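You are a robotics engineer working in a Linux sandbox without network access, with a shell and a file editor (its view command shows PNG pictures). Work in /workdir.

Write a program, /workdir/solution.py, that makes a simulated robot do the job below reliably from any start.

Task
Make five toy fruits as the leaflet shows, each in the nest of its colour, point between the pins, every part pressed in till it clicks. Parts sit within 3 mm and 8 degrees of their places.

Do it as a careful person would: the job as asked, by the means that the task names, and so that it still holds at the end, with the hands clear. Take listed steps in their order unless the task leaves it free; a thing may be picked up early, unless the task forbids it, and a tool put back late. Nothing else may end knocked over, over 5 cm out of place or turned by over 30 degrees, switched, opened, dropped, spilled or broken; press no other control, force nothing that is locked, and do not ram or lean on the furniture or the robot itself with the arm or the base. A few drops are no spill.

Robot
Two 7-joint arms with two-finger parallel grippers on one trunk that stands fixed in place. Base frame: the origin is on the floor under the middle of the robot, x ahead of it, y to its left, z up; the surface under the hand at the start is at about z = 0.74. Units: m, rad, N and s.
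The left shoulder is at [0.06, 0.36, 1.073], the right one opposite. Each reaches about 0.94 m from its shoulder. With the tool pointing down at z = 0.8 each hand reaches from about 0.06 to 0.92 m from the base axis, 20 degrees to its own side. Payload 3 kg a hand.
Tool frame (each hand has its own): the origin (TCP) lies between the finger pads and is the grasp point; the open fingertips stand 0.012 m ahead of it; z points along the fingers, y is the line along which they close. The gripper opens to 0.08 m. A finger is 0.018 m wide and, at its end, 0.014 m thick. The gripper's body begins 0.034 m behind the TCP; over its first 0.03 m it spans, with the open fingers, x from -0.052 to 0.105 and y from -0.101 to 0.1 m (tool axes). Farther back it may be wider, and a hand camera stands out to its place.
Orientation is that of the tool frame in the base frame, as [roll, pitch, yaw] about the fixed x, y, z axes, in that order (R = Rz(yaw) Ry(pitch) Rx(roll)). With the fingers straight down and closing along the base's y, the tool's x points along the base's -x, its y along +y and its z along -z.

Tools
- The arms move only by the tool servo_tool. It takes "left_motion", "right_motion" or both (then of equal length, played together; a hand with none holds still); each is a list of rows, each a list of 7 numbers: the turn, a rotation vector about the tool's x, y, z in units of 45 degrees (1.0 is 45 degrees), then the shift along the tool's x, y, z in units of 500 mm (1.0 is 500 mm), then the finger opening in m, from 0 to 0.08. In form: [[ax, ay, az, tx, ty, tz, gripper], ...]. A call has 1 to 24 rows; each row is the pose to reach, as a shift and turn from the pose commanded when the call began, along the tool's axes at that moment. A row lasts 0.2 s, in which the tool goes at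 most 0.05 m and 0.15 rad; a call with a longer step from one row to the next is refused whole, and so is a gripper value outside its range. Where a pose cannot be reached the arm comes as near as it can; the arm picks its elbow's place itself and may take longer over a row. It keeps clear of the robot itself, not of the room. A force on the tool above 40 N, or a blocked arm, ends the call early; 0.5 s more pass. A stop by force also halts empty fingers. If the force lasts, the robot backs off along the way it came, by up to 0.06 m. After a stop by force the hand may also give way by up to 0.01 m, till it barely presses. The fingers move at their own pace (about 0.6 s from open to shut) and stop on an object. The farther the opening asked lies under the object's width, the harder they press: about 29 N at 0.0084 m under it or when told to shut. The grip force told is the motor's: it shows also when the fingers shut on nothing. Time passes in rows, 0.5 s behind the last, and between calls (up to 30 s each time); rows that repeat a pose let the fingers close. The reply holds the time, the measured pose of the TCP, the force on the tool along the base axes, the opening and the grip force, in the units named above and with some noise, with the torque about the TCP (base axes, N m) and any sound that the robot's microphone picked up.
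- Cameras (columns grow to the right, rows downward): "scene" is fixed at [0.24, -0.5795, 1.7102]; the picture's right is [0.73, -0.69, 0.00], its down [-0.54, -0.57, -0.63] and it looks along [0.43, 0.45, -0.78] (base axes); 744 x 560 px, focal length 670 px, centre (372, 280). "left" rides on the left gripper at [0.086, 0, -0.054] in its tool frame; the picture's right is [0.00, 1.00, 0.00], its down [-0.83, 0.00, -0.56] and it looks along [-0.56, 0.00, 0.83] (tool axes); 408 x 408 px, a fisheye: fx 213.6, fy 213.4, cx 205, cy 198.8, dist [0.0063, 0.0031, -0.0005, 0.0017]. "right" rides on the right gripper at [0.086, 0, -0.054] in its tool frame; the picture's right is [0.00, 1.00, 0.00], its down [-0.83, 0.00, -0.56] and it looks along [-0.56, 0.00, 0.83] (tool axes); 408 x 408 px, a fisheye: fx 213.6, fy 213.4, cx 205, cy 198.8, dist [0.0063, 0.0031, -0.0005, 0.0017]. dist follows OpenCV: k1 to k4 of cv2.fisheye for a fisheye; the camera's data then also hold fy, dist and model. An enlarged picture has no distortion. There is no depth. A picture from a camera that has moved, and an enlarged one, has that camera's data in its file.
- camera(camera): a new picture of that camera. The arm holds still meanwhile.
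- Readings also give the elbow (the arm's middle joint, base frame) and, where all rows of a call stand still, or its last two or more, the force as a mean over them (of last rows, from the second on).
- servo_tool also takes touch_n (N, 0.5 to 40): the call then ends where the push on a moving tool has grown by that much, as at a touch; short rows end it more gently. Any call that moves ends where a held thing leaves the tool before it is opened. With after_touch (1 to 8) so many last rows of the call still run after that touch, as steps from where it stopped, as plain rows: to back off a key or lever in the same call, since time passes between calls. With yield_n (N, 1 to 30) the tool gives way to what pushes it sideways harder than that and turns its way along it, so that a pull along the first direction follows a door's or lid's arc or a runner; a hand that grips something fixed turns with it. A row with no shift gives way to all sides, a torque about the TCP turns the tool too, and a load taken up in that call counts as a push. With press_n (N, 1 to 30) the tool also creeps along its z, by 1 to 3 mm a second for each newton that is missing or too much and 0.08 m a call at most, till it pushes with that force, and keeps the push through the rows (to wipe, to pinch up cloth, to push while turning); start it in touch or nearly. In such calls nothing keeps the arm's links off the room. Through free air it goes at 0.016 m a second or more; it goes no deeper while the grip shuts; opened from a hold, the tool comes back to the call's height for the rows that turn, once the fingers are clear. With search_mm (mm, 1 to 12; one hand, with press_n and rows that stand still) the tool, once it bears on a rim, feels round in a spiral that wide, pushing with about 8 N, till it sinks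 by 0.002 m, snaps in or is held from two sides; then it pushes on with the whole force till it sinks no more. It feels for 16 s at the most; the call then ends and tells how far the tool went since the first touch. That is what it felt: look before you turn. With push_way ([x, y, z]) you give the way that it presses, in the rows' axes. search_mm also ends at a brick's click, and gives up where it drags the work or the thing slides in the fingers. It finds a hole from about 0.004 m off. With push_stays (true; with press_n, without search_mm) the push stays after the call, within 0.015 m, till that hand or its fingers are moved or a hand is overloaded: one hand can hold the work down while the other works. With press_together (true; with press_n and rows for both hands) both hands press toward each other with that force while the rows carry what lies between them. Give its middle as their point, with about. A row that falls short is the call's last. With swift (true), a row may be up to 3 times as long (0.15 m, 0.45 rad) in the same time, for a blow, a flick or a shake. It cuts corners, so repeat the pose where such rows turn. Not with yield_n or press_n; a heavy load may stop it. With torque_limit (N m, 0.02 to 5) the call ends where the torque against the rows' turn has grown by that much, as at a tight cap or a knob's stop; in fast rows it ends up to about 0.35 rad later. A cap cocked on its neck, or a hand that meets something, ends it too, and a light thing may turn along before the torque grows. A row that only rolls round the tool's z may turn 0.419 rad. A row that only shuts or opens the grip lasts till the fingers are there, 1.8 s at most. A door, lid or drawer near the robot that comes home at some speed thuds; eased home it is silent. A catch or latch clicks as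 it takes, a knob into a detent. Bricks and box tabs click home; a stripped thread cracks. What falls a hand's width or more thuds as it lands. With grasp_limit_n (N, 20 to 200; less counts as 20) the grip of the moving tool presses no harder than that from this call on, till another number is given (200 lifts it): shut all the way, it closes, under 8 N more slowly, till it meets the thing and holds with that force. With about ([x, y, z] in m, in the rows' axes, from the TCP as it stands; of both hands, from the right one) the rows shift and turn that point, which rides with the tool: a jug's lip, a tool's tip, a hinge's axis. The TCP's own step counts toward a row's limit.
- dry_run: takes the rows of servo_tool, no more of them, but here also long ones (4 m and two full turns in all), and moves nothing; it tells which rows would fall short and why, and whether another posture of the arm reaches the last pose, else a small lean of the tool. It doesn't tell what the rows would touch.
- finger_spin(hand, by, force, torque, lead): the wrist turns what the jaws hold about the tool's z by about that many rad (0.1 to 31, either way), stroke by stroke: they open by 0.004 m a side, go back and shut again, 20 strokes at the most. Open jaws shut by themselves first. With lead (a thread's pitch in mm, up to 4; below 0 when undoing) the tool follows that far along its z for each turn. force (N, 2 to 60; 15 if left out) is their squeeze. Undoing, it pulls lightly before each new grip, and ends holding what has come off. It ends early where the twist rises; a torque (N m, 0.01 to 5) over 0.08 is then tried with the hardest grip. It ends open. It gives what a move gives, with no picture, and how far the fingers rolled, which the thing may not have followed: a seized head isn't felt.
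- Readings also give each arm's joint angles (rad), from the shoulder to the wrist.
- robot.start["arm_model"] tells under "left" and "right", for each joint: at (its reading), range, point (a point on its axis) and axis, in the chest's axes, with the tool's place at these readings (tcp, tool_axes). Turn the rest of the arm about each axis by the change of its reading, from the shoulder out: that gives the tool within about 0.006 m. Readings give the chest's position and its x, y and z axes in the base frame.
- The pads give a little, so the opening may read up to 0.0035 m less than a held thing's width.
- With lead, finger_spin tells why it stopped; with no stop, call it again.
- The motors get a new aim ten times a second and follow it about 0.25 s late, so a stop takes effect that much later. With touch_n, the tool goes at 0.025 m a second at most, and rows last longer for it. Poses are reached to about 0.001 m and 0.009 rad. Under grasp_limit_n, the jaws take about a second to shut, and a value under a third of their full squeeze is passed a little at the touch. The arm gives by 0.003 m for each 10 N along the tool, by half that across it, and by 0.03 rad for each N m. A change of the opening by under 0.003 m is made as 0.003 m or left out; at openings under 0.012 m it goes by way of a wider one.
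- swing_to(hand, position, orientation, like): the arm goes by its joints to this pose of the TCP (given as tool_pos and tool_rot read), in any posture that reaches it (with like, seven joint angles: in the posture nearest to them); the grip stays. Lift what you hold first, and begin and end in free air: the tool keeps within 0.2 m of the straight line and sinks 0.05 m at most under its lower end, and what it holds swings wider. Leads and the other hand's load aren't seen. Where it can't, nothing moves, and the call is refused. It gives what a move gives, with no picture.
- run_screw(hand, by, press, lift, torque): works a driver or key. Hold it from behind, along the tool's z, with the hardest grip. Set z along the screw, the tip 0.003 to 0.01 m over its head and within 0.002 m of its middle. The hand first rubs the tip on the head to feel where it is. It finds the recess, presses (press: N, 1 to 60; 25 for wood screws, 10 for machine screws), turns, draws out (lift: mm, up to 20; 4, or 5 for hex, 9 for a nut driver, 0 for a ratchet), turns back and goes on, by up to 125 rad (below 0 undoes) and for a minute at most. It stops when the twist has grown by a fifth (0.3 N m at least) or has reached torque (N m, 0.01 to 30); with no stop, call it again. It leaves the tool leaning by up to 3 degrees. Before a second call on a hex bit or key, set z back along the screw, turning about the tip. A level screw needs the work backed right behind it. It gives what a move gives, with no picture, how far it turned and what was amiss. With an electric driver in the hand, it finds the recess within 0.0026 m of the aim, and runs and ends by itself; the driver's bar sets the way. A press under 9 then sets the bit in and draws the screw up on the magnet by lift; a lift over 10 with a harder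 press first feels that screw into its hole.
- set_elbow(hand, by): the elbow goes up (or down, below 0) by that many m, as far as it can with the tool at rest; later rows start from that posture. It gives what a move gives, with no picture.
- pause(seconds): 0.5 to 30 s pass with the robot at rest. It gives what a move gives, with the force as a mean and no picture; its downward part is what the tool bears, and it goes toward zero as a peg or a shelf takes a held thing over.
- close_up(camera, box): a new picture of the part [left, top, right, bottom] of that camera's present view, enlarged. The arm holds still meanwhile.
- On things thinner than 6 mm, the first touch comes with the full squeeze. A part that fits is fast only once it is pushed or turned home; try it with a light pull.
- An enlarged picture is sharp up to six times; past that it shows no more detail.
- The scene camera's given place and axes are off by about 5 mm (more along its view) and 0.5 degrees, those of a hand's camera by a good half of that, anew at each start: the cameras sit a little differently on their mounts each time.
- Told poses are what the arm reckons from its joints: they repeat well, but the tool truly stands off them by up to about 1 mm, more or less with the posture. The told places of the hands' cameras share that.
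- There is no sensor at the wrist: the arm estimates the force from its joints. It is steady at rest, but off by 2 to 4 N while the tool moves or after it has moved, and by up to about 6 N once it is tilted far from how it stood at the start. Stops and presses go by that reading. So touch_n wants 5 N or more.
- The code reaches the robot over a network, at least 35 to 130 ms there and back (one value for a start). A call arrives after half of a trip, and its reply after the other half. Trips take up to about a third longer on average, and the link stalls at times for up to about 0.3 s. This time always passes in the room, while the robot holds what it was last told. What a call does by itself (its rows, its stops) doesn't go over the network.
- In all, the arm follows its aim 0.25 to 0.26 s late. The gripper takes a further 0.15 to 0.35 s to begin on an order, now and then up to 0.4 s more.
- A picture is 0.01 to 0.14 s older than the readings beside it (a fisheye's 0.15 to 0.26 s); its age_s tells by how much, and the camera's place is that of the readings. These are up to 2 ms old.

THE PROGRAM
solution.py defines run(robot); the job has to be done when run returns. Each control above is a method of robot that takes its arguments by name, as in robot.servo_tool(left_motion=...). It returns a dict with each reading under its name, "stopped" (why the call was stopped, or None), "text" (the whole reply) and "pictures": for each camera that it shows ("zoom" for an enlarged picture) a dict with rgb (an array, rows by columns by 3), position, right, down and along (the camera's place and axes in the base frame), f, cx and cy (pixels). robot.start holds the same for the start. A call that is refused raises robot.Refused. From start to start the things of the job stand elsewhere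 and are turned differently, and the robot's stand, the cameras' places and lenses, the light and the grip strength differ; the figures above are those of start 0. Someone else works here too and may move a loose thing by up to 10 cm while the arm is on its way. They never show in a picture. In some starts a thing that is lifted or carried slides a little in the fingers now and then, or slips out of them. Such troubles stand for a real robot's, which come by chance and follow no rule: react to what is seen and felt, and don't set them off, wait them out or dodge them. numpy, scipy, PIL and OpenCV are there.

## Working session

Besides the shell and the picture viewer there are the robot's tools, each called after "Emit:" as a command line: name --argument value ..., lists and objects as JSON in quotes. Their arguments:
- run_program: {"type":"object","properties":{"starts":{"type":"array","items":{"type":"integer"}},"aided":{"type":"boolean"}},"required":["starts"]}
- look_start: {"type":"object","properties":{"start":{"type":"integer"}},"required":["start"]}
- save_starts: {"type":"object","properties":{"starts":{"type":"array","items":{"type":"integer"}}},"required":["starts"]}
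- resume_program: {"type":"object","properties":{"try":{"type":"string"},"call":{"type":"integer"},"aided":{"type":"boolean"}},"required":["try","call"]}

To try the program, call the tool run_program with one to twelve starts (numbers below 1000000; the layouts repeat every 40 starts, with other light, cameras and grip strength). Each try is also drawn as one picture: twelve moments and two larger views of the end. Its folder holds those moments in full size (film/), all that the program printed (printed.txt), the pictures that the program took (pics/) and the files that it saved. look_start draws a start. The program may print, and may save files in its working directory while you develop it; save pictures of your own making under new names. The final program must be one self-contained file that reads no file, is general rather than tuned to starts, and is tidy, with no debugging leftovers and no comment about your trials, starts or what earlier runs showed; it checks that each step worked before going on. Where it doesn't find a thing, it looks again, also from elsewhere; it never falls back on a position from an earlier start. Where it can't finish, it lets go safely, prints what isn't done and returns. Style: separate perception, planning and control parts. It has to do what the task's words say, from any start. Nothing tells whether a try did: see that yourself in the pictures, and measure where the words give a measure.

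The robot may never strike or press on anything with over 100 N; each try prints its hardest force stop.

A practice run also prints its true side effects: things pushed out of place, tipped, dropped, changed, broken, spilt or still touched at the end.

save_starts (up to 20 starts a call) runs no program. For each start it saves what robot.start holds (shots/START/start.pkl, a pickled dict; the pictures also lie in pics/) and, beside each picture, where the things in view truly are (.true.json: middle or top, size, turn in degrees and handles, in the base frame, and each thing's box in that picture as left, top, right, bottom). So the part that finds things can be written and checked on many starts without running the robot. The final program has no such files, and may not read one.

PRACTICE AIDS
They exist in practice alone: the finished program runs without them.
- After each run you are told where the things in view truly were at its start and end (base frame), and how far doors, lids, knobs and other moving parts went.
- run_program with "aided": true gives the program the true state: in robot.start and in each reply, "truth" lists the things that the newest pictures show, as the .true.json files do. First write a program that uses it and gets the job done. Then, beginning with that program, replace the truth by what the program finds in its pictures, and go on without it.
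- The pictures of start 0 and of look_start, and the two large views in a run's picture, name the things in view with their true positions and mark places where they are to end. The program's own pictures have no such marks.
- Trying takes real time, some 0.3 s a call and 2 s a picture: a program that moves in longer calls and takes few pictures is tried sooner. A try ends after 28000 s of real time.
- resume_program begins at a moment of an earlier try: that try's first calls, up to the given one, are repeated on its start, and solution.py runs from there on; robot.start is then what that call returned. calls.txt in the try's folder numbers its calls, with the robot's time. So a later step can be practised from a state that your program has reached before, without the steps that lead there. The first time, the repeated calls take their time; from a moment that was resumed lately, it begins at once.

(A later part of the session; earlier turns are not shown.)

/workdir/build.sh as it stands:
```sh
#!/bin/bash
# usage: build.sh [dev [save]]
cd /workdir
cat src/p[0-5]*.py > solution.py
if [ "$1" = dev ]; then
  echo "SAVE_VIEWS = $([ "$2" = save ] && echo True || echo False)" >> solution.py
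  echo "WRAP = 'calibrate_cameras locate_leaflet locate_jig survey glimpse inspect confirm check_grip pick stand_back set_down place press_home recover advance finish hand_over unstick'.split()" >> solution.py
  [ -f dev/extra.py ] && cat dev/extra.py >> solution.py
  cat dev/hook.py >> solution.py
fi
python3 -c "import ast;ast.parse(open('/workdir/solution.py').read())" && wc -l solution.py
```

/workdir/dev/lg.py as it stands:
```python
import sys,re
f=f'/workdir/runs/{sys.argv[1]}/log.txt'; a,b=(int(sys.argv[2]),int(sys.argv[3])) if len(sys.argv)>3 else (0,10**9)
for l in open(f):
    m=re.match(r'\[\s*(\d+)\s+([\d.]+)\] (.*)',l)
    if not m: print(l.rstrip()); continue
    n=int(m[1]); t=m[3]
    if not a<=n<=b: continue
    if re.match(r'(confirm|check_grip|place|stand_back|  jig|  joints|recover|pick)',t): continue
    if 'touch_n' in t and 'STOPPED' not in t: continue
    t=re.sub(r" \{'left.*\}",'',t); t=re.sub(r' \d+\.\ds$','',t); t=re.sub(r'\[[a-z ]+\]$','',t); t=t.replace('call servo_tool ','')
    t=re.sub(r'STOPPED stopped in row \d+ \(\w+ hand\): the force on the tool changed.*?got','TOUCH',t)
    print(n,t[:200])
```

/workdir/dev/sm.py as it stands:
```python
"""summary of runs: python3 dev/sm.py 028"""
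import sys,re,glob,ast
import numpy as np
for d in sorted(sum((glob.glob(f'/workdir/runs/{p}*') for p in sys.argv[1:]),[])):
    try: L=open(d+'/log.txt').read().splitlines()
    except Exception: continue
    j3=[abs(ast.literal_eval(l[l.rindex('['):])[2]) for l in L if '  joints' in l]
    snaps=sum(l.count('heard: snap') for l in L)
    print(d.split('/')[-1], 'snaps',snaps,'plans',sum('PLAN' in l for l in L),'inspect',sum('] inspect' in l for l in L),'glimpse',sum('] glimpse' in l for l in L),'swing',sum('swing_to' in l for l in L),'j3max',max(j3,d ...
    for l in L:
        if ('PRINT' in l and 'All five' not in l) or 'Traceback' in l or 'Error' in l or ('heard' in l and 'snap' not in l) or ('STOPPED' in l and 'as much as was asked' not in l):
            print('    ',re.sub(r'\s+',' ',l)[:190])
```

```bash
cd /workdir && python3 dev/lg.py 056_start51 | grep -v swing | cut -c1-170; echo; python3 dev/lg.py 057_start51 | grep -v swing| cut -c1-170
```

```text
2   find1 sprig leaf q0.00 (654.9,-208.0,771.5) h0.0 l0.0 
2 advance sprig green
4 hand_over right
12   find1 sprig leaf q0.40 (491.4,-3.5,886.2) h-0.1 l90.1 
12   find1 sprig leaf q0.73 (490.7,-4.2,888.4) h2.0 l75.5 
12   slide d[ 0.8 -1.   4.9] r[-15.1   2.9  -6. ] 0.0355
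25 set_down left
30    {'touch_n': 6} TOUCH [] [1.3, 1.4, -0.6] [0.4915, 0.0147, 0.7522] 0.0178
34   find1 sprig leaf q0.85 (488.0,20.9,743.1) h-13.1 l174.3 
34 PLAN sprig at (488.0,20.9,743.1) h-13.1 l174.3: left ROOT_HOLD az0 p-170 F -> other hand cost 135
37   find1 sprig leaf q0.85 (487.6,21.5,742.2) h-13.5 l172.6 
42    {'touch_n': 7} TOUCH [] [0.0, 2.1, 1.8] [0.4843, 0.0222, 0.754] 0.0427
43    {} STOPPED stopped in row 2 (left hand): the held thing left the tool; the commanded pose is now the measured one [] [-0.7, 1.0, 0.7] [0.4861, 0.0236, 0.7575] 0.0
44 PRINT the fingers missed the sprig
45    call pause {'seconds': 1.5}  [] [0.7, 0.0, -1.5] [0.4194, -0.4491, 1.0004] 0.0799
46 advance sprig green
46 PLAN sprig at (487.6,21.5,742.2) h-13.5 l172.6: left ROOT_HOLD az0 p-170  -> other hand cost 166
51   find1 sprig leaf q0.96 (494.0,36.3,743.6) h-40.2 l173.1 
51 advance sprig green
51 PLAN sprig at (494.0,36.3,743.6) h-40.2 l173.1: left ROOT_HOLD az0 p-170  -> other hand cost 156
53   find1 sprig leaf q0.96 (493.9,36.2,743.2) h-39.9 l173.3 
56    {'touch_n': 7} TOUCH [] [0.5, 1.6, 1.1] [0.4919, 0.0385, 0.7545] 0.0425
58   grip d[-0.3  0.4 11.7] r[-0.2 -9.8  0.1] 0.0362
58 hand_over left
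66   find1 sprig leaf q0.95 (490.1,1.2,890.2) h-179.8 l90.3 
66   find1 sprig leaf q0.98 (490.3,1.0,890.1) h-178.9 l90.5 
66   slide d[ 0.7 -0.2 -0.5] r[-0. -0.  0.] 0.0362
77 set_down right
83    {'touch_n': 6} TOUCH [] [2.1, 0.4, -0.3] [0.4923, 0.0165, 0.753] 0.0187
87   find1 sprig leaf q0.87 (489.0,15.9,743.5) h-0.5 l4.1 
87 advance sprig green
87 PLAN sprig at (489.0,15.9,743.5) h-0.5 l4.1: right ROOT_HOLD az0 p-15  -> seat cost 24
90   find1 sprig leaf q0.93 (488.8,16.5,742.6) h-1.3 l5.3 
95    {'touch_n': 7} TOUCH [] [0.6, -0.3, -1.5] [0.4844, 0.017, 0.755] 0.0427
97   grip d[ 0.1 -0.4 13.1] r[  -0.  -165.2   -0. ] 0.0367
99   seat green q0.96 (674.9,-208.0,770.5) h0.0 l0.0 -> (675.4,-208.0,770.6) h0.3 l0.1 
100   find1 sprig leaf q0.73 (662.6,-207.8,814.1) h-0.0 l0.3 
100   find1 sprig leaf q0.78 (663.4,-208.0,813.8) h-0.6 l1.2 
100   slide d[-1.1  0.5  0.7] r[ 0.  0. -0.] 0.0367
111   find1 sprig leaf q0.83 (654.9,-208.1,772.6) h-0.6 l0.7 
111 advance sprig green
111 press_home sprig green
113   find1 sprig leaf q0.88 (655.1,-208.1,773.6) h-1.1 l0.4 
119    {'press_n': 16}  ['heard: snap'] [-5.5, -2.7, 16.1] [0.6598, -0.2074, 0.7864] 0.0
121 finish
121 PRINT Not done: yellow face, red face, purple face, green face
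122 END cpu 5.111041864

3   find1 sprig leaf q0.00 (654.9,-208.0,771.5) h0.0 l0.0 
3 advance sprig green
5 inspect sprig 
12 survey 
12 glimpse   
20   find1 face red q0.92 (664.6,-363.3,760.1) h22.5 l1.3 
21   find1 face yellow q0.91 (796.5,-365.8,759.8) h47.7 l0.7 
22   find1 face green q0.82 (752.8,-410.1,760.8) h27.7 l1.0 
23   find1 sprig leaf q0.46 (759.9,-136.4,750.6) h-80.3 l13.0 
24   find1 face purple q0.96 (692.3,-424.1,757.5) h-37.0 l0.6 
24 glimpse   
34   find1 sprig leaf q0.50 (756.6,-126.2,754.4) h-79.1 l8.1 
34 inspect sprig 
43   find3 sprig leaf q0.75 (762.2,-133.8,747.3) h-79.7 l172.7 
43 PLAN sprig at (762.2,-133.8,747.3) h-79.7 l172.7: right ROOT_HOLD az0 p-170 F -> other hand cost 134
49   find1 sprig leaf q0.39 (766.3,-146.4,742.5) h-79.0 l177.8 
49 advance sprig green
51 inspect sprig 
60   find3 sprig leaf q0.73 (763.1,-133.8,748.5) h-80.2 l172.4 
60 PLAN sprig at (763.1,-133.8,748.5) h-80.2 l172.4: right ROOT_HOLD az0 p-170 F -> other hand cost 129
65   find1 sprig leaf q0.46 (767.3,-152.9,738.8) h-80.3 l178.4 
68    {'touch_n': 7} TOUCH [] [0.0, 1.1, -0.1] [0.7627, -0.1304, 0.7612] 0.042
70   grip d[ 0.6 -0.3 13.2] r[ -15.8   -0.1 -179.2] 0.0365
70 hand_over right
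78   find1 sprig leaf q0.62 (490.2,0.4,888.7) h-0.4 l90.0 
78   find1 sprig leaf q0.86 (490.0,-0.3,889.9) h26.5 l87.6 
78   slide d[-0.  -0.2 -0.9] r[ 1.  -2.4  0.5] 0.0365
90 set_down left
96    {'touch_n': 6} TOUCH [] [-0.5, 2.1, -0.6] [0.4927, 0.0165, 0.752] 0.0182
100   find1 sprig leaf q0.88 (489.4,19.3,742.5) h5.3 l4.0 
100 advance sprig green
100 PLAN sprig at (489.4,19.3,742.5) h5.3 l4.0: right ROOT_HOLD az0 p-15  -> seat cost 32
106   find1 sprig leaf q0.95 (490.2,20.1,742.8) h5.7 l5.2 
111    {'touch_n': 7} TOUCH [] [-0.1, -0.5, -0.9] [0.4866, 0.0194, 0.7552] 0.042
113   grip d[ 0.8  0.3 12.9] r[  -0.  -165.     0.3] 0.0365
115   seat green q0.96 (674.9,-208.0,770.5) h0.0 l0.0 -> (675.4,-208.3,770.3) h0.3 l0.0 
116   find1 sprig leaf q0.80 (662.7,-207.4,814.5) h-0.1 l0.2 
116   find1 sprig leaf q0.79 (663.2,-207.2,814.3) h0.1 l1.0 
116   slide d[-1.2 -0.4  0.7] r[-0. -0.  0.] 0.0365
126   find1 sprig leaf q0.83 (655.2,-208.0,772.6) h-4.0 l0.8 
126 advance sprig green
126 PLAN sprig at (655.2,-208.0,772.6) h-4.0 l0.8: right LEAF_HOLD az0 p10  -> seat cost 12
128   find1 sprig leaf q0.90 (655.1,-207.8,772.9) h-4.1 l0.4 
135   grip d[-9.   0.4  1.9] r[  0.  170.   -0.1] 0.0382
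137   seat green q0.93 (675.4,-208.3,770.3) h0.3 l0.0 -> (675.6,-208.3,770.4) h0.5 l0.1 
138   find1 sprig leaf q0.79 (694.3,-208.2,824.2) h0.1 l0.2 
138   find1 sprig leaf q0.82 (694.0,-208.2,824.5) h0.3 l1.1 
138   slide d[-0.  -0.3 -0.1] r[ 0.  0. -0.] 0.0382
149   find1 sprig leaf q0.91 (654.7,-208.6,772.9) h-1.1 l0.1 
149 advance sprig green
149 press_home sprig green
151   find1 sprig leaf q0.85 (655.3,-209.0,773.1) h-0.8 l0.3 
157    {'press_n': 16}  ['heard: snap'] [-5.8, -4.3, 15.4] [0.6602, -0.2094, 0.7863] 0.0
159 finish
159 PRINT Not done: yellow face, red face, purple face, green face
160 END cpu 19.603605461
```

```bash
cd /workdir && rm dev/extra.py && ./build.sh dev
```

```text
1864 solution.py
```

Emit:
run_program --starts '[53,54,55,56,57,58,59,92]'

```text
start 53: the program ran to its end; ended at 990 s after 641 calls; force stops 0; side effects: none; picture: runs/058_start53/film.png
truly, at the start (base frame, m): orange back shell middle [0.612, 0.117, 0.752], turned -42.0 degrees; dark leaf sprig middle [0.845, -0.081, 0.758], turned -88.0 degrees; orange face shell middle [0.701, -0.487, 0.768], turned -90.0 degrees; yellow back shell middle [0.749, 0.102, 0.752], turned -82.0 degrees; dark leaf sprig middle [0.842, -0.141, 0.758], turned -99.0 degrees; yellow face shell middle [0.77, -0.49, 0.768], turned -35.0 degrees; red back shell middle [0.64, 0.063, 0.752], turned 3.0 degrees; dark leaf sprig middle [0.84, -0.204, 0.758], turned -90.0 degrees; red face shell middle [0.64, -0.505, 0.768], turned -60.0 degrees; purple back shell middle [0.713, 0.157, 0.752], turned 93.0 degrees; dark leaf sprig middle [0.837, -0.267, 0.758], turned -84.0 degrees; purple face shell middle [0.673, -0.564, 0.768], turned -120.0 degrees; green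 back shell middle [0.68, 0.106, 0.752], turned -127.0 degrees; dark leaf sprig middle [0.834, -0.328, 0.758], turned -95.0 degrees; green face shell middle [0.734, -0.541, 0.768], turned -55.0 degrees; sprig rest middle [0.84, -0.204, 0.748], turned -92.0 degrees
truly, at the end (base frame, m): orange back shell middle [0.678, -0.06, 0.762], turned -93.0 degrees; dark leaf sprig middle [0.655, -0.059, 0.771], turned -93.0 degrees; orange face shell middle [0.678, -0.06, 0.78], turned -92.0 degrees; yellow back shell middle [0.678, -0.122, 0.762], turned -90.0 degrees; dark leaf sprig middle [0.655, -0.122, 0.771], turned -90.0 degrees; yellow face shell middle [0.678, -0.122, 0.78], turned -87.0 degrees; dark leaf sprig middle [0.655, -0.184, 0.771], turned -91.0 degrees; red face shell middle [0.678, -0.184, 0.78], turned -91.0 degrees; purple back shell middle [0.678, -0.246, 0.762], turned -92.0 degrees; dark leaf sprig middle [0.655, -0.246, 0.771], turned -90.0 degrees; purple face shell middle [0.678, -0.246, 0.78], turned -91.0 degrees; green back shell middle [0.678, -0.308, 0.762], turned -92.0 degrees; dark leaf sprig middle [0.655, -0.308, 0.771], turned -91.0 degrees; green face shell middle [0.678, -0.308, 0.78], turned -90.0 degrees; peg board middle [0.706, -0.516, 0.756], turned -70.0 degrees; blender jug middle [0.615, 0.7, 0.776], turned -90.0 degrees
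All five fruits are made.
calls 641 time 989.6 elbow -0.4239 615

start 54: the program ran to its end; ended at 925 s after 617 calls; force stops 0; side effects: none; picture: runs/058_start54/film.png
truly, at the start (base frame, m): orange back shell middle [0.624, 0.119, 0.752], turned -48.0 degrees; dark leaf sprig middle [0.894, -0.107, 0.758], turned -105.0 degrees; orange face shell middle [0.738, -0.489, 0.768], turned -137.0 degrees; yellow back shell middle [0.758, 0.092, 0.752], turned -88.0 degrees; dark leaf sprig middle [0.874, -0.164, 0.758], turned -116.0 degrees; yellow face shell middle [0.782, -0.542, 0.768], turned -82.0 degrees; red back shell middle [0.646, 0.063, 0.752], turned -3.0 degrees; dark leaf sprig middle [0.854, -0.224, 0.758], turned -107.0 degrees; red face shell middle [0.682, -0.457, 0.768], turned -107.0 degrees; purple back shell middle [0.728, 0.149, 0.752], turned 87.0 degrees; dark leaf sprig middle [0.834, -0.284, 0.758], turned -101.0 degrees; purple face shell middle [0.662, -0.521, 0.768], turned -167.0 degrees; green back shell middle [0.69, 0.102, 0.752], turned -133.0 degrees; dark leaf sprig middle [0.815, -0.341, 0.758], turned -112.0 degrees; green face shell middle [0.72, -0.55, 0.768], turned -102.0 degrees; small steel tray middle [0.686, 0.104, 0.747], turned 17.0 degrees
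truly, at the end (base frame, m): orange back shell middle [0.728, -0.06, 0.762], turned -90.0 degrees; dark leaf sprig middle [0.705, -0.06, 0.771], turned -91.0 degrees; orange face shell middle [0.728, -0.06, 0.78], turned -90.0 degrees; yellow back shell middle [0.728, -0.122, 0.762], turned -90.0 degrees; dark leaf sprig middle [0.705, -0.122, 0.771], turned -91.0 degrees; yellow face shell middle [0.728, -0.122, 0.78], turned -90.0 degrees; dark leaf sprig middle [0.705, -0.184, 0.771], turned -89.0 degrees; red face shell middle [0.728, -0.184, 0.78], turned -90.0 degrees; purple back shell middle [0.728, -0.246, 0.762], turned -93.0 degrees; dark leaf sprig middle [0.705, -0.245, 0.771], turned -93.0 degrees; purple face shell middle [0.728, -0.246, 0.78], turned -93.0 degrees; green back shell middle [0.728, -0.308, 0.762], turned -91.0 degrees; dark leaf sprig middle [0.705, -0.308, 0.771], turned -89.0 degrees; green face shell middle [0.728, -0.308, 0.78], turned -90.0 degrees; peg board middle [0.72, -0.512, 0.756], turned -117.0 degrees; blender jug middle [0.665, 0.7, 0.776], turned -90.0 degrees
All five fruits are made.
calls 617 time 924.8 elbow -0.418 183

start 55: the program ran to its end; ended at 1200 s after 800 calls; force stops 0; side effects: none; picture: runs/058_start55/film.png
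truly, at the start (base frame, m): orange back shell middle [0.747, 0.171, 0.752], turned -95.0 degrees; dark leaf sprig middle [0.822, -0.098, 0.758], turned -91.0 degrees; orange face shell middle [0.621, -0.462, 0.768], turned -92.0 degrees; yellow back shell middle [0.817, 0.053, 0.752], turned -135.0 degrees; dark leaf sprig middle [0.816, -0.158, 0.758], turned -102.0 degrees; yellow face shell middle [0.69, -0.468, 0.768], turned -37.0 degrees; red back shell middle [0.72, 0.116, 0.752], turned -50.0 degrees; dark leaf sprig middle [0.811, -0.221, 0.758], turned -93.0 degrees; red face shell middle [0.559, -0.479, 0.768], turned -62.0 degrees; purple back shell middle [0.839, 0.114, 0.752], turned 40.0 degrees; dark leaf sprig middle [0.805, -0.283, 0.758], turned -87.0 degrees; purple face shell middle [0.591, -0.539, 0.768], turned -122.0 degrees; green back shell middle [0.779, 0.11, 0.752], turned 180.0 degrees; dark leaf sprig middle [0.799, -0.344, 0.758], turned -98.0 degrees; green face shell middle [0.652, -0.517, 0.768], turned -57.0 degrees; sprig rest middle [0.811, -0.221, 0.748], turned -95.0 degrees
truly, at the end (base frame, m): orange back shell middle [0.678, -0.06, 0.762], turned -91.0 degrees; dark leaf sprig middle [0.655, -0.06, 0.771], turned -89.0 degrees; orange face shell middle [0.678, -0.06, 0.78], turned -90.0 degrees; yellow back shell middle [0.678, -0.122, 0.762], turned -93.0 degrees; dark leaf sprig middle [0.655, -0.121, 0.771], turned -93.0 degrees; yellow face shell middle [0.678, -0.122, 0.78], turned -92.0 degrees; red back shell middle [0.678, -0.184, 0.762], turned -93.0 degrees; dark leaf sprig middle [0.655, -0.183, 0.771], turned -92.0 degrees; red face shell middle [0.678, -0.184, 0.78], turned -92.0 degrees; purple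 back shell middle [0.678, -0.246, 0.762], turned -88.0 degrees; dark leaf sprig middle [0.655, -0.247, 0.771], turned -88.0 degrees; purple face shell middle [0.678, -0.246, 0.78], turned -92.0 degrees; green back shell middle [0.678, -0.308, 0.762], turned -88.0 degrees; dark leaf sprig middle [0.655, -0.309, 0.771], turned -88.0 degrees; green face shell middle [0.678, -0.308, 0.78], turned -89.0 degrees; peg board middle [0.625, -0.491, 0.756], turned -72.0 degrees
All five fruits are made.
calls 800 time 1200.2 elbow -0.4401 377

start 56: the program ran to its end; ended at 1118 s after 761 calls; force stops 0; side effects: none; picture: runs/058_start56/film.png
truly, at the start (base frame, m): orange back shell middle [0.656, 0.139, 0.752], turned -83.0 degrees; dark leaf sprig middle [0.728, -0.068, 0.758], turned -84.0 degrees; orange face shell middle [0.554, -0.456, 0.768], turned -108.0 degrees; yellow back shell middle [0.75, 0.039, 0.752], turned -123.0 degrees; dark leaf sprig middle [0.731, -0.128, 0.758], turned -95.0 degrees; yellow face shell middle [0.619, -0.481, 0.768], turned -53.0 degrees; red back shell middle [0.641, 0.08, 0.752], turned -38.0 degrees; dark leaf sprig middle [0.733, -0.191, 0.758], turned -86.0 degrees; red face shell middle [0.49, -0.455, 0.768], turned -78.0 degrees; purple back shell middle [0.758, 0.103, 0.752], turned 52.0 degrees; dark leaf sprig middle [0.736, -0.254, 0.758], turned -80.0 degrees; purple face shell middle [0.504, -0.521, 0.768], turned -138.0 degrees; green back shell middle [0.701, 0.086, 0.752], turned -168.0 degrees; dark leaf sprig middle [0.738, -0.315, 0.758], turned -91.0 degrees; green face shell middle [0.569, -0.518, 0.768], turned -73.0 degrees; sprig rest middle [0.733, -0.191, 0.748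], turned -88.0 degrees
truly, at the end (base frame, m): orange back shell middle [0.628, -0.06, 0.762], turned -88.0 degrees; dark leaf sprig middle [0.605, -0.061, 0.771], turned -87.0 degrees; orange face shell middle [0.628, -0.06, 0.78], turned -89.0 degrees; yellow back shell middle [0.628, -0.122, 0.762], turned -90.0 degrees; dark leaf sprig middle [0.605, -0.122, 0.771], turned -91.0 degrees; yellow face shell middle [0.628, -0.122, 0.78], turned -90.0 degrees; red back shell middle [0.628, -0.184, 0.762], turned -90.0 degrees; dark leaf sprig middle [0.605, -0.184, 0.771], turned -90.0 degrees; red face shell middle [0.628, -0.184, 0.78], turned -90.0 degrees; purple back shell middle [0.628, -0.246, 0.762], turned -92.0 degrees; dark leaf sprig middle [0.605, -0.246, 0.771], turned -91.0 degrees; purple face shell middle [0.628, -0.246, 0.78], turned -91.0 degrees; green back shell middle [0.628, -0.308, 0.762], turned -90.0 degrees; dark leaf sprig middle [0.605, -0.308, 0.771], turned -90.0 degrees; green face shell middle [0.628, -0.308, 0.78], turned -91.0 degrees; peg board middle [0.55, -0.485, 0.756], turned -88.0 degrees
Trouble: the right arm stopped in row 4 (right hand): the held thing left the tool; the commanded pose is now the measured one
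All five fruits are made.
calls 761 time 1118.5 elbow -0.4259 735

start 57: the program ran to its end; ended at 1082 s after 735 calls; force stops 0; side effects: none; picture: runs/058_start57/film.png
truly, at the start (base frame, m): orange back shell middle [0.682, 0.073, 0.752], turned -62.0 degrees; dark leaf sprig middle [0.78, -0.108, 0.758], turned -86.0 degrees; orange face shell middle [0.555, -0.454, 0.768], turned -131.0 degrees; yellow back shell middle [0.805, 0.013, 0.752], turned -102.0 degrees; dark leaf sprig middle [0.781, -0.169, 0.758], turned -97.0 degrees; yellow face shell middle [0.605, -0.502, 0.768], turned -76.0 degrees; red back shell middle [0.689, 0.013, 0.752], turned -17.0 degrees; dark leaf sprig middle [0.781, -0.232, 0.758], turned -88.0 degrees; red face shell middle [0.497, -0.427, 0.768], turned -101.0 degrees; purple back shell middle [0.79, 0.076, 0.752], turned 73.0 degrees; dark leaf sprig middle [0.782, -0.295, 0.758], turned -82.0 degrees; purple face shell middle [0.483, -0.494, 0.768], turned -161.0 degrees; green back shell middle [0.742, 0.04, 0.752], turned -147.0 degrees; dark leaf sprig middle [0.782, -0.355, 0.758], turned -93.0 degrees; green face shell middle [0.544, -0.516, 0.768], turned -96.0 degrees; peg board middle [0.54, -0.479, 0.756], turned -111.0 degrees
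truly, at the end (base frame, m): orange back shell middle [0.628, -0.11, 0.762], turned -90.0 degrees; dark leaf sprig middle [0.605, -0.11, 0.771], turned -88.0 degrees; orange face shell middle [0.628, -0.11, 0.78], turned -90.0 degrees; yellow back shell middle [0.628, -0.172, 0.762], turned -93.0 degrees; dark leaf sprig middle [0.605, -0.171, 0.771], turned -93.0 degrees; yellow face shell middle [0.628, -0.172, 0.78], turned -91.0 degrees; red back shell middle [0.628, -0.234, 0.762], turned -87.0 degrees; dark leaf sprig middle [0.605, -0.235, 0.771], turned -87.0 degrees; red face shell middle [0.628, -0.234, 0.78], turned -89.0 degrees; purple back shell middle [0.628, -0.296, 0.762], turned -87.0 degrees; dark leaf sprig middle [0.605, -0.297, 0.771], turned -87.0 degrees; purple face shell middle [0.628, -0.296, 0.78], turned -87.0 degrees; green back shell middle [0.628, -0.358, 0.762], turned -88.0 degrees; dark leaf sprig middle [0.605, -0.359, 0.771], turned -87.0 degrees; green face shell middle [0.628, -0.358, 0.78], turned -86.0 degrees; peg board middle [0.54, -0.479, 0.756], turned -111.0 degrees
All five fruits are made.
calls 735 time 1081.9 elbow -0.405 173

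start 58: the program ran to its end; ended at 2412 s after 1413 calls; force stops 11, the hardest at 51 N; side effects: none; picture: runs/058_start58/film.png
truly, at the start (base frame, m): orange back shell middle [0.493, 0.231, 0.752], turned -30.0 degrees; dark leaf sprig middle [0.745, 0.089, 0.758], turned -86.0 degrees; orange face shell middle [0.649, -0.315, 0.768], turned -141.0 degrees; yellow back shell middle [0.629, 0.245, 0.752], turned -70.0 degrees; dark leaf sprig middle [0.745, 0.029, 0.758], turned -97.0 degrees; yellow face shell middle [0.689, -0.371, 0.768], turned -86.0 degrees; red back shell middle [0.531, 0.183, 0.752], turned 15.0 degrees; dark leaf sprig middle [0.745, -0.034, 0.758], turned -88.0 degrees; red face shell middle [0.597, -0.279, 0.768], turned -111.0 degrees; purple back shell middle [0.583, 0.29, 0.752], turned 105.0 degrees; dark leaf sprig middle [0.745, -0.097, 0.758], turned -82.0 degrees; purple face shell middle [0.571, -0.341, 0.768], turned -171.0 degrees; green back shell middle [0.562, 0.235, 0.752], turned -115.0 degrees; dark leaf sprig middle [0.745, -0.158, 0.758], turned -93.0 degrees; green face shell middle [0.627, -0.374, 0.768], turned -106.0 degrees; small steel tray middle [0.557, 0.235, 0.747], turned 35.0 degrees
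truly, at the end (base frame, m): orange back shell middle [0.628, 0.09, 0.762], turned -89.0 degrees; dark leaf sprig middle [0.605, 0.09, 0.771], turned -91.0 degrees; orange face shell middle [0.628, 0.09, 0.78], turned -89.0 degrees; yellow back shell middle [0.628, 0.028, 0.762], turned -90.0 degrees; dark leaf sprig middle [0.605, 0.028, 0.771], turned -90.0 degrees; yellow face shell middle [0.628, 0.028, 0.78], turned -90.0 degrees; red back shell middle [0.628, -0.034, 0.762], turned -87.0 degrees; dark leaf sprig middle [0.605, -0.035, 0.771], turned -88.0 degrees; red face shell middle [0.628, -0.034, 0.78], turned -88.0 degrees; purple back shell middle [0.628, -0.096, 0.762], turned -90.0 degrees; dark leaf sprig middle [0.605, -0.096, 0.771], turned -90.0 degrees; purple face shell middle [0.628, -0.096, 0.78], turned -90.0 degrees; green back shell middle [0.628, -0.158, 0.762], turned -90.0 degrees; dark leaf sprig middle [0.605, -0.158, 0.771], turned -90.0 degrees; green face shell middle [0.628, -0.158, 0.78], turned -89.0 degrees; peg board middle [0.63, -0.337, 0.756], turned -121.0 degrees
stop); the commanded pose is now the measured one
Trouble: the right arm stopped in row 2 (right hand): the force on the tool passed its limit at 47 N (the readings are from after the stop); the commanded pose is now the measured one
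Trouble: the right arm stopped in row 2 (right hand): the force on the tool passed its limit at 45 N (the readings are from after the stop); the commanded pose is now the measured one
Trouble: the sprig met something above its seat
Trouble: the sprig met something above its seat
Trouble: the right arm stopped in row 2 (right hand): the force on the tool passed its limit at 43 N (the readings are from after the stop); the commanded pose is now the measured one
Trouble: the right arm stopped in row 2 (right hand): the force on the tool passed its limit at 51 N (the readings are from after the stop); the commanded pose is now the measured one
Trouble: the right arm stopped in row 2 (right hand): the force on the tool passed its limit at 42 N (the readings are from after the stop); the commanded pose is now the measured one
Trouble: the right arm stopped in row 2 (right hand): the force on the tool passed its limit at 43 N (the readings are from after the stop); the commanded pose is now the measured one
Trouble: the sprig met something above its seat
Trouble: the right arm stopped in row 3 (right hand): the force on the tool passed its limit at 40 N (the readings are from after the stop); the commanded pose is now the measured one
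Trouble: the right arm stopped in row 2 (right hand): the force on the tool passed its limit at 49 N (the readings are from after the stop); the commanded pose is now the measured one
Trouble: the right arm stopped in row 3 (right hand): the force on the tool passed its limit at 43 N (the readings are from after the stop); the commanded pose is now the measured one
Trouble: the right arm stopped in row 2 (right hand): the force on the tool passed its limit at 48 N (the readings are from after the stop); the commanded pose is now the measured one
Trouble: the fingers met something beside the green back shell
Trouble: the fingers met something beside the green back shell
Trouble: the fingers met something beside the green back shell
Trouble: the fingers met something beside the green back shell
Trouble: the fingers met something beside the green back shell
Trouble: the right arm fell short
Trouble: the fingers missed the green back shell
All five fruits are made.
calls 1413 time 2411.5 elbow -0.5562 1207

start 59: the program ran to its end; ended at 1026 s after 720 calls; force stops 0; side effects: none; picture: runs/058_start59/film.png
truly, at the start (base frame, m): orange back shell middle [0.548, 0.132, 0.752], turned -65.0 degrees; dark leaf sprig middle [0.78, -0.037, 0.758], turned -85.0 degrees; orange face shell middle [0.74, -0.427, 0.768], turned -116.0 degrees; yellow back shell middle [0.669, 0.067, 0.752], turned -105.0 degrees; dark leaf sprig middle [0.781, -0.097, 0.758], turned -96.0 degrees; yellow face shell middle [0.8, -0.461, 0.768], turned -61.0 degrees; red back shell middle [0.553, 0.072, 0.752], turned -20.0 degrees; dark leaf sprig middle [0.782, -0.161, 0.758], turned -87.0 degrees; red face shell middle [0.677, -0.416, 0.768], turned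 -86.0 degrees; purple back shell middle [0.657, 0.131, 0.752], turned 70.0 degrees; dark leaf sprig middle [0.783, -0.224, 0.758], turned -81.0 degrees; purple face shell middle [0.68, -0.484, 0.768], turned -146.0 degrees; green back shell middle [0.607, 0.097, 0.752], turned -150.0 degrees; dark leaf sprig middle [0.784, -0.284, 0.758], turned -92.0 degrees; green face shell middle [0.745, -0.49, 0.768], turned -81.0 degrees; small steel tray middle [0.604, 0.099, 0.747], turned 0.0 degrees
truly, at the end (base frame, m): orange back shell middle [0.628, -0.06, 0.762], turned -89.0 degrees; dark leaf sprig middle [0.605, -0.06, 0.771], turned -90.0 degrees; orange face shell middle [0.628, -0.06, 0.78], turned -88.0 degrees; yellow back shell middle [0.628, -0.122, 0.762], turned -91.0 degrees; dark leaf sprig middle [0.605, -0.122, 0.771], turned -90.0 degrees; yellow face shell middle [0.628, -0.122, 0.78], turned -92.0 degrees; red back shell middle [0.628, -0.184, 0.762], turned -92.0 degrees; dark leaf sprig middle [0.605, -0.183, 0.771], turned -91.0 degrees; red face shell middle [0.628, -0.184, 0.78], turned -90.0 degrees; purple back shell middle [0.628, -0.246, 0.762], turned -91.0 degrees; dark leaf sprig middle [0.605, -0.246, 0.771], turned -88.0 degrees; purple face shell middle [0.628, -0.246, 0.78], turned -91.0 degrees; green back shell middle [0.628, -0.308, 0.762], turned -92.0 degrees; dark leaf sprig middle [0.605, -0.307, 0.771], turned -92.0 degrees; green face shell middle [0.628, -0.308, 0.78], turned -91.0 degrees; blender jug middle [0.565, 0.7, 0.776], turned -90.0 degrees
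All five fruits are made.
calls 720 time 1026.1 elbow -0.411 692

start 92: the program ran to its end; ended at 1135 s after 727 calls; force stops 0; side effects: none; picture: runs/058_start92/film.png
truly, at the start (base frame, m): orange back shell middle [0.716, 0.326, 0.752], turned -79.0 degrees; dark leaf sprig middle [0.813, 0.051, 0.758], turned -93.0 degrees; orange face shell middle [0.59, -0.334, 0.768], turned -89.0 degrees; yellow back shell middle [0.817, 0.233, 0.752], turned -119.0 degrees; dark leaf sprig middle [0.806, -0.009, 0.758], turned -104.0 degrees; yellow face shell middle [0.659, -0.337, 0.768], turned -34.0 degrees; red back shell middle [0.706, 0.266, 0.752], turned -34.0 degrees; dark leaf sprig middle [0.798, -0.071, 0.758], turned -95.0 degrees; red face shell middle [0.529, -0.354, 0.768], turned -59.0 degrees; purple back shell middle [0.821, 0.297, 0.752], turned 56.0 degrees; dark leaf sprig middle [0.791, -0.134, 0.758], turned -89.0 degrees; purple face shell middle [0.563, -0.412, 0.768], turned -119.0 degrees; green back shell middle [0.765, 0.277, 0.752], turned -164.0 degrees; dark leaf sprig middle [0.784, -0.194, 0.758], turned -100.0 degrees; green face shell middle [0.623, -0.388, 0.768], turned -54.0 degrees; sprig rest middle [0.798, -0.071, 0.748], turned -97.0 degrees
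truly, at the end (base frame, m): orange back shell middle [0.678, 0.09, 0.762], turned -88.0 degrees; dark leaf sprig middle [0.655, 0.089, 0.771], turned -88.0 degrees; orange face shell middle [0.678, 0.09, 0.78], turned -89.0 degrees; yellow back shell middle [0.678, 0.028, 0.762], turned -90.0 degrees; dark leaf sprig middle [0.655, 0.028, 0.771], turned -91.0 degrees; yellow face shell middle [0.678, 0.028, 0.78], turned -90.0 degrees; red back shell middle [0.678, -0.034, 0.762], turned -91.0 degrees; dark leaf sprig middle [0.655, -0.034, 0.771], turned -91.0 degrees; red face shell middle [0.678, -0.034, 0.78], turned -91.0 degrees; purple back shell middle [0.678, -0.096, 0.762], turned -89.0 degrees; dark leaf sprig middle [0.655, -0.096, 0.771], turned -90.0 degrees; purple face shell middle [0.678, -0.096, 0.78], turned -88.0 degrees; green back shell middle [0.678, -0.158, 0.762], turned -88.0 degrees; dark leaf sprig middle [0.655, -0.159, 0.771], turned -89.0 degrees; green face shell middle [0.678, -0.158, 0.78], turned -87.0 degrees; peg board middle [0.595, -0.363, 0.756], turned -69.0 degrees
All five fruits are made.
calls 727 time 1135.1 elbow -0.4322 340
```

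```bash
cd /workdir && python3 dev/sm.py 058 | cut -c1-150 | grep -v "^    .*PRINT Trouble: the right arm stopped" | head -60
```

```text
058_start53 snaps 15 plans 17 inspect 1 glimpse 3 swing 0 j3max 0.417 [ 641  989.6] END cpu 49.047187615
058_start54 snaps 15 plans 15 inspect 0 glimpse 3 swing 0 j3max 0.426 [ 617  924.8] END cpu 38.761911706
058_start55 snaps 15 plans 22 inspect 3 glimpse 4 swing 0 j3max 0.398 [ 800 1200.2] END cpu 75.215719643
058_start56 snaps 15 plans 22 inspect 1 glimpse 4 swing 1 j3max 0.52 [ 761 1118.5] END cpu 57.412629111
     [ 343 505.2] call servo_tool {} STOPPED stopped in row 4 (right hand): the held thing left the tool; the commanded pose is now the measured one [
058_start57 snaps 15 plans 21 inspect 0 glimpse 2 swing 0 j3max 0.473 [ 735 1081.9] END cpu 47.954552949
058_start58 snaps 15 plans 58 inspect 5 glimpse 6 swing 4 j3max 0.81 [1413 2411.5] END cpu 208.3879494
     [ 338 491.7] call servo_tool {} STOPPED stopped in row 16 (left hand): the held thing left the tool; the commanded pose is now the measured one [
     [ 338 491.7] PRINT Trouble: the left arm stopped in row 16 (left hand): the held thing left the tool; the commanded pose is now the measured one
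     [ 386 564.8] PRINT Trouble: the fingers met something beside the green back shell
     [ 397 588.9] PRINT Trouble: the fingers met something beside the green back shell
     [ 409 615.4] PRINT Trouble: the fingers met something beside the green back shell
     [ 418 633.9] PRINT Trouble: the fingers met something beside the green back shell
     [ 429 655.0] PRINT Trouble: the fingers met something beside the green back shell
     [ 439 676.4] PRINT Trouble: the fingers met something beside the green back shell
     [ 453 709.5] PRINT Trouble: the fingers met something beside the green back shell
     [ 464 730.6] PRINT Trouble: the fingers met something beside the green back shell
     [ 473 751.0] PRINT Trouble: the fingers met something beside the green back shell
     [ 486 781.8] PRINT Trouble: the fingers met something beside the green back shell
     [ 496 802.6] PRINT Trouble: the fingers met something beside the green back shell
     [ 510 836.1] PRINT Trouble: the fingers met something beside the green back shell
     [ 521 858.1] PRINT Trouble: the fingers met something beside the green back shell
     [ 529 876.3] PRINT Trouble: the fingers met something beside the green back shell
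     [ 540 898.4] PRINT Trouble: the fingers met something beside the green back shell
     [ 631 1040.3] PRINT Trouble: the sprig met something above its seat
     [ 652 1076.3] PRINT Trouble: the sprig met something above its seat
     [ 678 1118.8] call servo_tool {} STOPPED stopped in row 2 (right hand): the force on the tool passed its limit at 49 N (the readings are from aft
     [ 705 1164.2] call servo_tool {} STOPPED stopped in row 2 (right hand): the force on the tool passed its limit at 47 N (the readings are from aft
     [ 732 1208.1] call servo_tool {} STOPPED stopped in row 2 (right hand): the force on the tool passed its limit at 45 N (the readings are from aft
     [ 753 1244.7] PRINT Trouble: the sprig met something above its seat
     [ 774 1282.0] PRINT Trouble: the sprig met something above its seat
     [ 798 1323.9] call servo_tool {} STOPPED stopped in row 2 (right hand): the force on the tool passed its limit at 43 N (the readings are from aft
     [ 825 1367.3] call servo_tool {} STOPPED stopped in row 2 (right hand): the force on the tool passed its limit at 51 N (the readings are from aft
     [ 849 1407.6] call servo_tool {} STOPPED stopped in row 2 (right hand): the force on the tool passed its limit at 42 N (the readings are from aft
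     [ 875 1450.4] call servo_tool {} STOPPED stopped in row 2 (right hand): the force on the tool passed its limit at 43 N (the readings are from aft
     [ 896 1488.7] PRINT Trouble: the sprig met something above its seat
     [ 922 1532.5] call servo_tool {} STOPPED stopped in row 3 (right hand): the force on the tool passed its limit at 40 N (the readings are from aft
     [ 949 1576.8] call servo_tool {} STOPPED stopped in row 2 (right hand): the force on the tool passed its limit at 49 N (the readings are from aft
     [ 974 1618.7] call servo_tool {} STOPPED stopped in row 3 (right hand): the force on the tool passed its limit at 43 N (the readings are from aft
     [1001 1663.5] call servo_tool {} STOPPED stopped in row 2 (right hand): the force on the tool passed its limit at 48 N (the readings are from aft
     [1115 1849.6] PRINT Trouble: the fingers met something beside the green back shell
     [1128 1877.2] PRINT Trouble: the fingers met something beside the green back shell
     [1139 1904.9] PRINT Trouble: the fingers met something beside the green back shell
     [1150 1932.7] PRINT Trouble: the fingers met something beside the green back shell
     [1163 1967.0] PRINT Trouble: the fingers met something beside the green back shell
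     [1174 2000.9] PRINT Trouble: the right arm fell short
     [1191 2049.7] PRINT Trouble: the fingers missed the green back shell
058_start59 snaps 15 plans 21 inspect 0 glimpse 2 swing 0 j3max 0.419 [ 720 1026.1] END cpu 46.694547967
058_start92 snaps 15 plans 22 inspect 2 glimpse 2 swing 0 j3max 0.456 [ 727 1135.1] END cpu 58.301680902
```

```bash
cd /workdir && python3 dev/lg.py 058_start58 325 660 | grep -v "swing\|pause\|advance" | cut -c1-150 | head -150
```

```text
325    {'press_n': 16}  ['heard: snap'] [-1.8, 3.3, 13.7] [0.6249, -0.0961, 0.7828] 0.0178
327 PLAN green back shell at (559.0,235.8,759.8) h-24.6 l0.7: left DEEP_HOLD az0 p0  -> seat cost 1
330   find1 back green q0.98 (558.5,235.9,760.1) h-25.4 l0.2 
337   grip d[-0.   0.7  6.9] r[  -0.  -179.7    0.4] 0.0328
338    {} STOPPED stopped in row 16 (left hand): the held thing left the tool; the commanded pose is now the measured one [] [3.6, -0.4, 0.0] [0.5803,
338 PRINT Trouble: the left arm stopped in row 16 (left hand): the held thing left the tool; the commanded pose is now the measured one
339 survey 
339 glimpse   
351   find1 face red q0.93 (594.5,-277.6,758.4) h-22.1 l2.8 
352   find1 face yellow q0.96 (685.5,-371.6,761.5) h3.6 l1.0 
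353   find1 face green q0.94 (623.5,-373.3,762.0) h-16.5 l1.4 
354   find1 face green q0.81 (604.0,-105.8,761.6) h-72.6 l22.5 
355   find1 sprig leaf q0.88 (746.7,-157.7,757.9) h-3.2 l5.6 
356   find1 sprig leaf q0.86 (746.7,-97.0,758.0) h7.6 l5.9 
357   find1 sprig leaf q0.82 (746.5,-34.2,758.2) h1.7 l6.6 
358   find1 sprig leaf q0.77 (750.3,33.1,754.2) h-5.7 l5.8 
359   find1 face purple q0.95 (571.4,-338.9,757.9) h-81.4 l1.1 
359 glimpse   
369   find1 sprig leaf q0.99 (745.3,28.9,758.0) h-6.5 l5.4 
369 inspect green back shell 
377   find3 back green q0.82 (603.2,-106.4,762.4) h-70.9 l138.8 
377 PLAN green back shell at (603.2,-106.4,762.4) h-70.9 l138.8: left DEEP_HOLD az42 p-170  -> other hand cost 183
381   find1 back green q0.97 (602.8,-106.9,762.9) h-71.4 l140.3 
386    {'touch_n': 7} TOUCH [] [-0.1, 0.3, 0.5] [0.5938, -0.1087, 0.7778] 0.0378
386 PRINT Trouble: the fingers met something beside the green back shell
388 PLAN green back shell at (602.8,-106.9,762.9) h-71.4 l140.3: left DEEP_HOLD az42 p-165 F -> other hand cost 203
394   find1 back green q0.95 (603.3,-106.9,762.0) h-71.4 l139.6 
397    {'touch_n': 7} TOUCH [] [1.8, 2.8, 1.6] [0.5943, -0.1085, 0.7776] 0.0378
397 PRINT Trouble: the fingers met something beside the green back shell
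399 PLAN green back shell at (603.3,-106.9,762.0) h-71.4 l139.6: left DEEP_HOLD az42 p-160  -> other hand cost 234
404   find1 back green q0.98 (603.0,-106.9,762.9) h-71.8 l140.4 
409    {'touch_n': 7} TOUCH [] [2.0, 0.3, -0.1] [0.5959, -0.1062, 0.7774] 0.0378
409 PRINT Trouble: the fingers met something beside the green back shell
411 PLAN green back shell at (603.0,-106.9,762.9) h-71.8 l140.4: left DEEP_HOLD az-42 p170 F -> other hand cost 234
415   find1 back green q0.97 (603.3,-106.5,762.7) h-71.4 l140.3 
418    {'touch_n': 7} TOUCH [] [2.0, 1.0, 2.9] [0.5932, -0.116, 0.7828] 0.0428
418 PRINT Trouble: the fingers met something beside the green back shell
420 PLAN green back shell at (603.3,-106.5,762.7) h-71.4 l140.3: left DEEP_HOLD az42 p-175 F -> other hand cost 254
424   find1 back green q0.93 (603.6,-106.8,762.2) h-71.2 l139.7 
429    {'touch_n': 7} TOUCH [] [1.1, 0.9, 1.8] [0.5931, -0.1115, 0.7785] 0.0388
429 PRINT Trouble: the fingers met something beside the green back shell
431 PLAN green back shell at (603.6,-106.8,762.2) h-71.2 l139.7: left DEEP_HOLD az-42 p165  -> other hand cost 283
435   find1 back green q0.94 (603.3,-106.1,762.3) h-71.5 l139.0 
439    {'touch_n': 7} TOUCH [] [0.5, -0.5, 0.6] [0.5939, -0.1156, 0.7817] 0.0378
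439 PRINT Trouble: the fingers met something beside the green back shell
441 PLAN green back shell at (603.3,-106.1,762.3) h-71.5 l139.0: right DEEP_HOLD az42 p-165  -> other hand cost 290
448   find1 back green q0.98 (603.5,-106.5,763.5) h-72.7 l140.0 
453    {'touch_n': 7} TOUCH [] [-2.0, -2.6, 1.2] [0.5953, -0.1073, 0.7785] 0.038
453 PRINT Trouble: the fingers met something beside the green back shell
455 PLAN green back shell at (603.5,-106.5,763.5) h-72.7 l140.0: right DEEP_HOLD az-42 p170  -> other hand cost 281
459   find1 back green q0.97 (603.4,-106.2,763.0) h-71.0 l140.2 
464    {'touch_n': 7} TOUCH [] [-5.2, -0.3, 2.3] [0.5922, -0.1161, 0.7825] 0.041
464 PRINT Trouble: the fingers met something beside the green back shell
466 PLAN green back shell at (603.4,-106.2,763.0) h-71.0 l140.2: right EXTRA az66 p-175 F -> table cost 283
470   find1 back green q0.95 (603.6,-106.8,762.2) h-71.5 l139.7 
473    {'touch_n': 7} TOUCH [] [-4.9, -1.1, 0.4] [0.5931, -0.1147, 0.773] 0.047
473 PRINT Trouble: the fingers met something beside the green back shell
475 PLAN green back shell at (603.6,-106.8,762.2) h-71.5 l139.7: right EXTRA az-66 p175 F -> table cost 303
481   find1 back green q0.93 (603.4,-106.5,763.7) h-71.1 l139.2 
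486    {'touch_n': 7} TOUCH [] [-2.1, 0.2, 2.0] [0.5982, -0.1135, 0.7793] 0.0418
486 PRINT Trouble: the fingers met something beside the green back shell
488 PLAN green back shell at (603.4,-106.5,763.7) h-71.1 l139.2: right DEEP_HOLD az42 p-155  -> other hand cost 295
492   find1 back green q0.97 (603.8,-106.7,763.2) h-72.1 l139.9 
496    {'touch_n': 7} TOUCH [] [-2.9, -1.1, 1.3] [0.5973, -0.105, 0.778] 0.038
496 PRINT Trouble: the fingers met something beside the green back shell
498 PLAN green back shell at (603.8,-106.7,763.2) h-72.1 l139.9: left EXTRA az66 p-175 F -> table cost 316
506   find1 back green q0.96 (603.4,-106.7,761.8) h-71.4 l139.4 
510    {'touch_n': 7} TOUCH [] [3.1, 0.3, 1.8] [0.5929, -0.1146, 0.773] 0.0468
510 PRINT Trouble: the fingers met something beside the green back shell
512 PLAN green back shell at (603.4,-106.7,761.8) h-71.4 l139.4: left EXTRA az-66 p-180  -> table cost 328
516   find1 back green q0.92 (603.6,-106.0,762.3) h-71.2 l139.7 
521    {'touch_n': 7} TOUCH [] [1.8, 0.4, 1.4] [0.5959, -0.1148, 0.7792] 0.0448
521 PRINT Trouble: the fingers met something beside the green back shell
523 PLAN green back shell at (603.6,-106.0,762.3) h-71.2 l139.7: left EXTRA az90 p-180 F -> table cost 333
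526   find1 back green q0.94 (603.5,-106.3,762.3) h-71.3 l139.3 
529    {'touch_n': 7} TOUCH [] [1.3, 0.2, 1.6] [0.5951, -0.1154, 0.7761] 0.0438
529 PRINT Trouble: the fingers met something beside the green back shell
531 PLAN green back shell at (603.5,-106.3,762.3) h-71.3 l139.3: left DEEP_HOLD az42 p-155 F -> other hand cost 338
535   find1 back green q0.95 (603.4,-107.3,761.9) h-71.3 l139.5 
540    {'touch_n': 7} TOUCH [] [0.0, 0.0, 0.3] [0.5965, -0.1059, 0.7775] 0.0388
540 PRINT Trouble: the fingers met something beside the green back shell
542 PLAN sprig at (745.3,29.0,758.2) h-7.0 l5.5: left LEAF_HOLD az0 p10  -> seat cost 16
546   find1 sprig leaf q0.99 (745.6,28.7,758.2) h-6.5 l5.4 
547   find1 sprig leaf q0.96 (745.6,-34.2,757.7) h2.1 l6.0 
554   grip d[-9.4  0.1  1.1] r[  0.  170.1  -0.3] 0.0382
556   seat yellow q0.98 (624.2,28.5,769.5) h0.0 l0.0 -> (624.5,28.1,769.7) h0.1 l0.1 
557   find1 sprig leaf q0.89 (643.0,29.2,823.7) h0.1 l0.4 
557   find1 sprig leaf q0.88 (643.0,29.2,823.7) h0.1 l0.6 
557   slide d[-0.  -0.   0.1] r[-0. -0.  0.] 0.0382
567   find1 sprig leaf q0.93 (604.7,28.2,772.4) h0.4 l0.1 
567 press_home sprig yellow
569   find1 sprig leaf q0.93 (604.6,28.3,772.3) h0.7 l0.7 
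575    {'press_n': 16}  ['heard: snap'] [-4.8, 2.1, 16.0] [0.6088, 0.0278, 0.7859] 0.0
577 PLAN sprig at (745.6,-34.2,757.7) h2.1 l6.0: right LEAF_HOLD az0 p15  -> seat cost 20
583   find1 sprig leaf q0.98 (746.2,-34.6,759.0) h1.9 l6.0 
584   find1 sprig leaf q0.92 (746.1,-97.1,758.9) h8.1 l6.3 
590   grip d[-9.6  0.1  0.5] r[ -0.1 165.    0.4] 0.0382
592   seat red q0.98 (625.0,-33.8,770.2) h-0.0 l0.0 -> (625.5,-34.1,770.1) h2.8 l0.1 
593   find1 sprig leaf q0.95 (649.8,-34.0,822.8) h-0.0 l0.1 
593   find1 sprig leaf q0.97 (649.7,-34.0,822.9) h0.2 l0.3 
593   slide d[ 0.2 -0.1 -0.4] r[-0.  0.  0.] 0.0382
605   find1 sprig leaf q0.91 (605.2,-35.5,772.7) h1.6 l1.4 
605 press_home sprig red
607   find1 sprig leaf q0.88 (605.2,-35.4,772.7) h1.8 l0.4 
613    {'press_n': 16}  ['heard: snap'] [-8.8, -4.7, 16.0] [0.6103, -0.0353, 0.7863] 0.0
615 PLAN sprig at (746.1,-97.1,758.9) h8.1 l6.3: right LEAF_HOLD az0 p10  -> seat cost 118
618   find1 sprig leaf q0.99 (746.4,-97.3,758.5) h7.7 l5.8 
619   find1 sprig leaf q0.99 (746.1,-157.8,758.5) h-2.9 l5.9 
626   grip d[-10.    0.8   2. ] r[ -0.  169.7  -0.2] 0.0382
628   seat purple q0.81 (624.2,-95.7,769.9) h0.0 l0.0 -> (625.7,-96.1,770.2) h0.1 l0.0 
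629   find1 sprig leaf q0.81 (643.7,-94.9,822.9) h0.1 l0.3 
629   find1 sprig leaf q0.95 (643.7,-94.8,822.7) h1.5 l0.7 
629   slide d[ 0.1 -0.4  0.2] r[ 0.4 -0.5  1.4] 0.0382
631    {'touch_n': 8} TOUCH [] [-2.2, -1.6, 1.9] [0.5963, -0.0969, 0.7904] 0.0382
631 PRINT Trouble: the sprig met something above its seat
632 set_down right
634    {'touch_n': 6} TOUCH [] [-4.1, -1.9, -0.1] [0.431, 0.0163, 0.7543] 0.0382
638   find1 sprig leaf q1.00 (439.7,16.4,743.2) h-0.3 l4.9 
638 PLAN sprig at (439.7,16.4,743.2) h-0.3 l4.9: right ROOT_HOLD az0 p-10  -> seat cost 102
640   find1 sprig leaf q0.97 (439.7,16.7,742.5) h-0.3 l5.0 
645    {'touch_n': 7} TOUCH [] [-3.3, -2.6, 2.7] [0.4374, 0.016, 0.7546] 0.0422
647   grip d[ 0.9  0.8 12.3] r[  -0.2 -170.1    0.5] 0.0362
649   seat purple q0.92 (625.7,-96.1,770.2) h0.1 l0.0 -> (625.5,-96.2,770.4) h0.0 l0.0 
650   find1 sprig leaf q0.81 (616.4,-96.1,816.4) h0.3 l0.4 
650   find1 sprig leaf q0.87 (617.1,-95.8,816.1) h0.4 l0.7 
650   slide d[-1.1 -0.9  0.9] r[-0. -0.  0.] 0.0362
652    {'touch_n': 8} TOUCH [] [-2.8, -3.3, 1.1] [0.6051, -0.0957, 0.7929] 0.0362
652 PRINT Trouble: the sprig met something above its seat
653 set_down right
655    {'touch_n': 6} TOUCH [] [1.2, -1.6, 2.3] [0.4396, 0.0163, 0.7542] 0.0362
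659   find1 sprig leaf q0.97 (440.4,16.3,742.4) h0.4 l4.9 
659 PLAN sprig at (440.4,16.3,742.4) h0.4 l4.9: right ROOT_HOLD az0 p-10  -> seat cost 94
```

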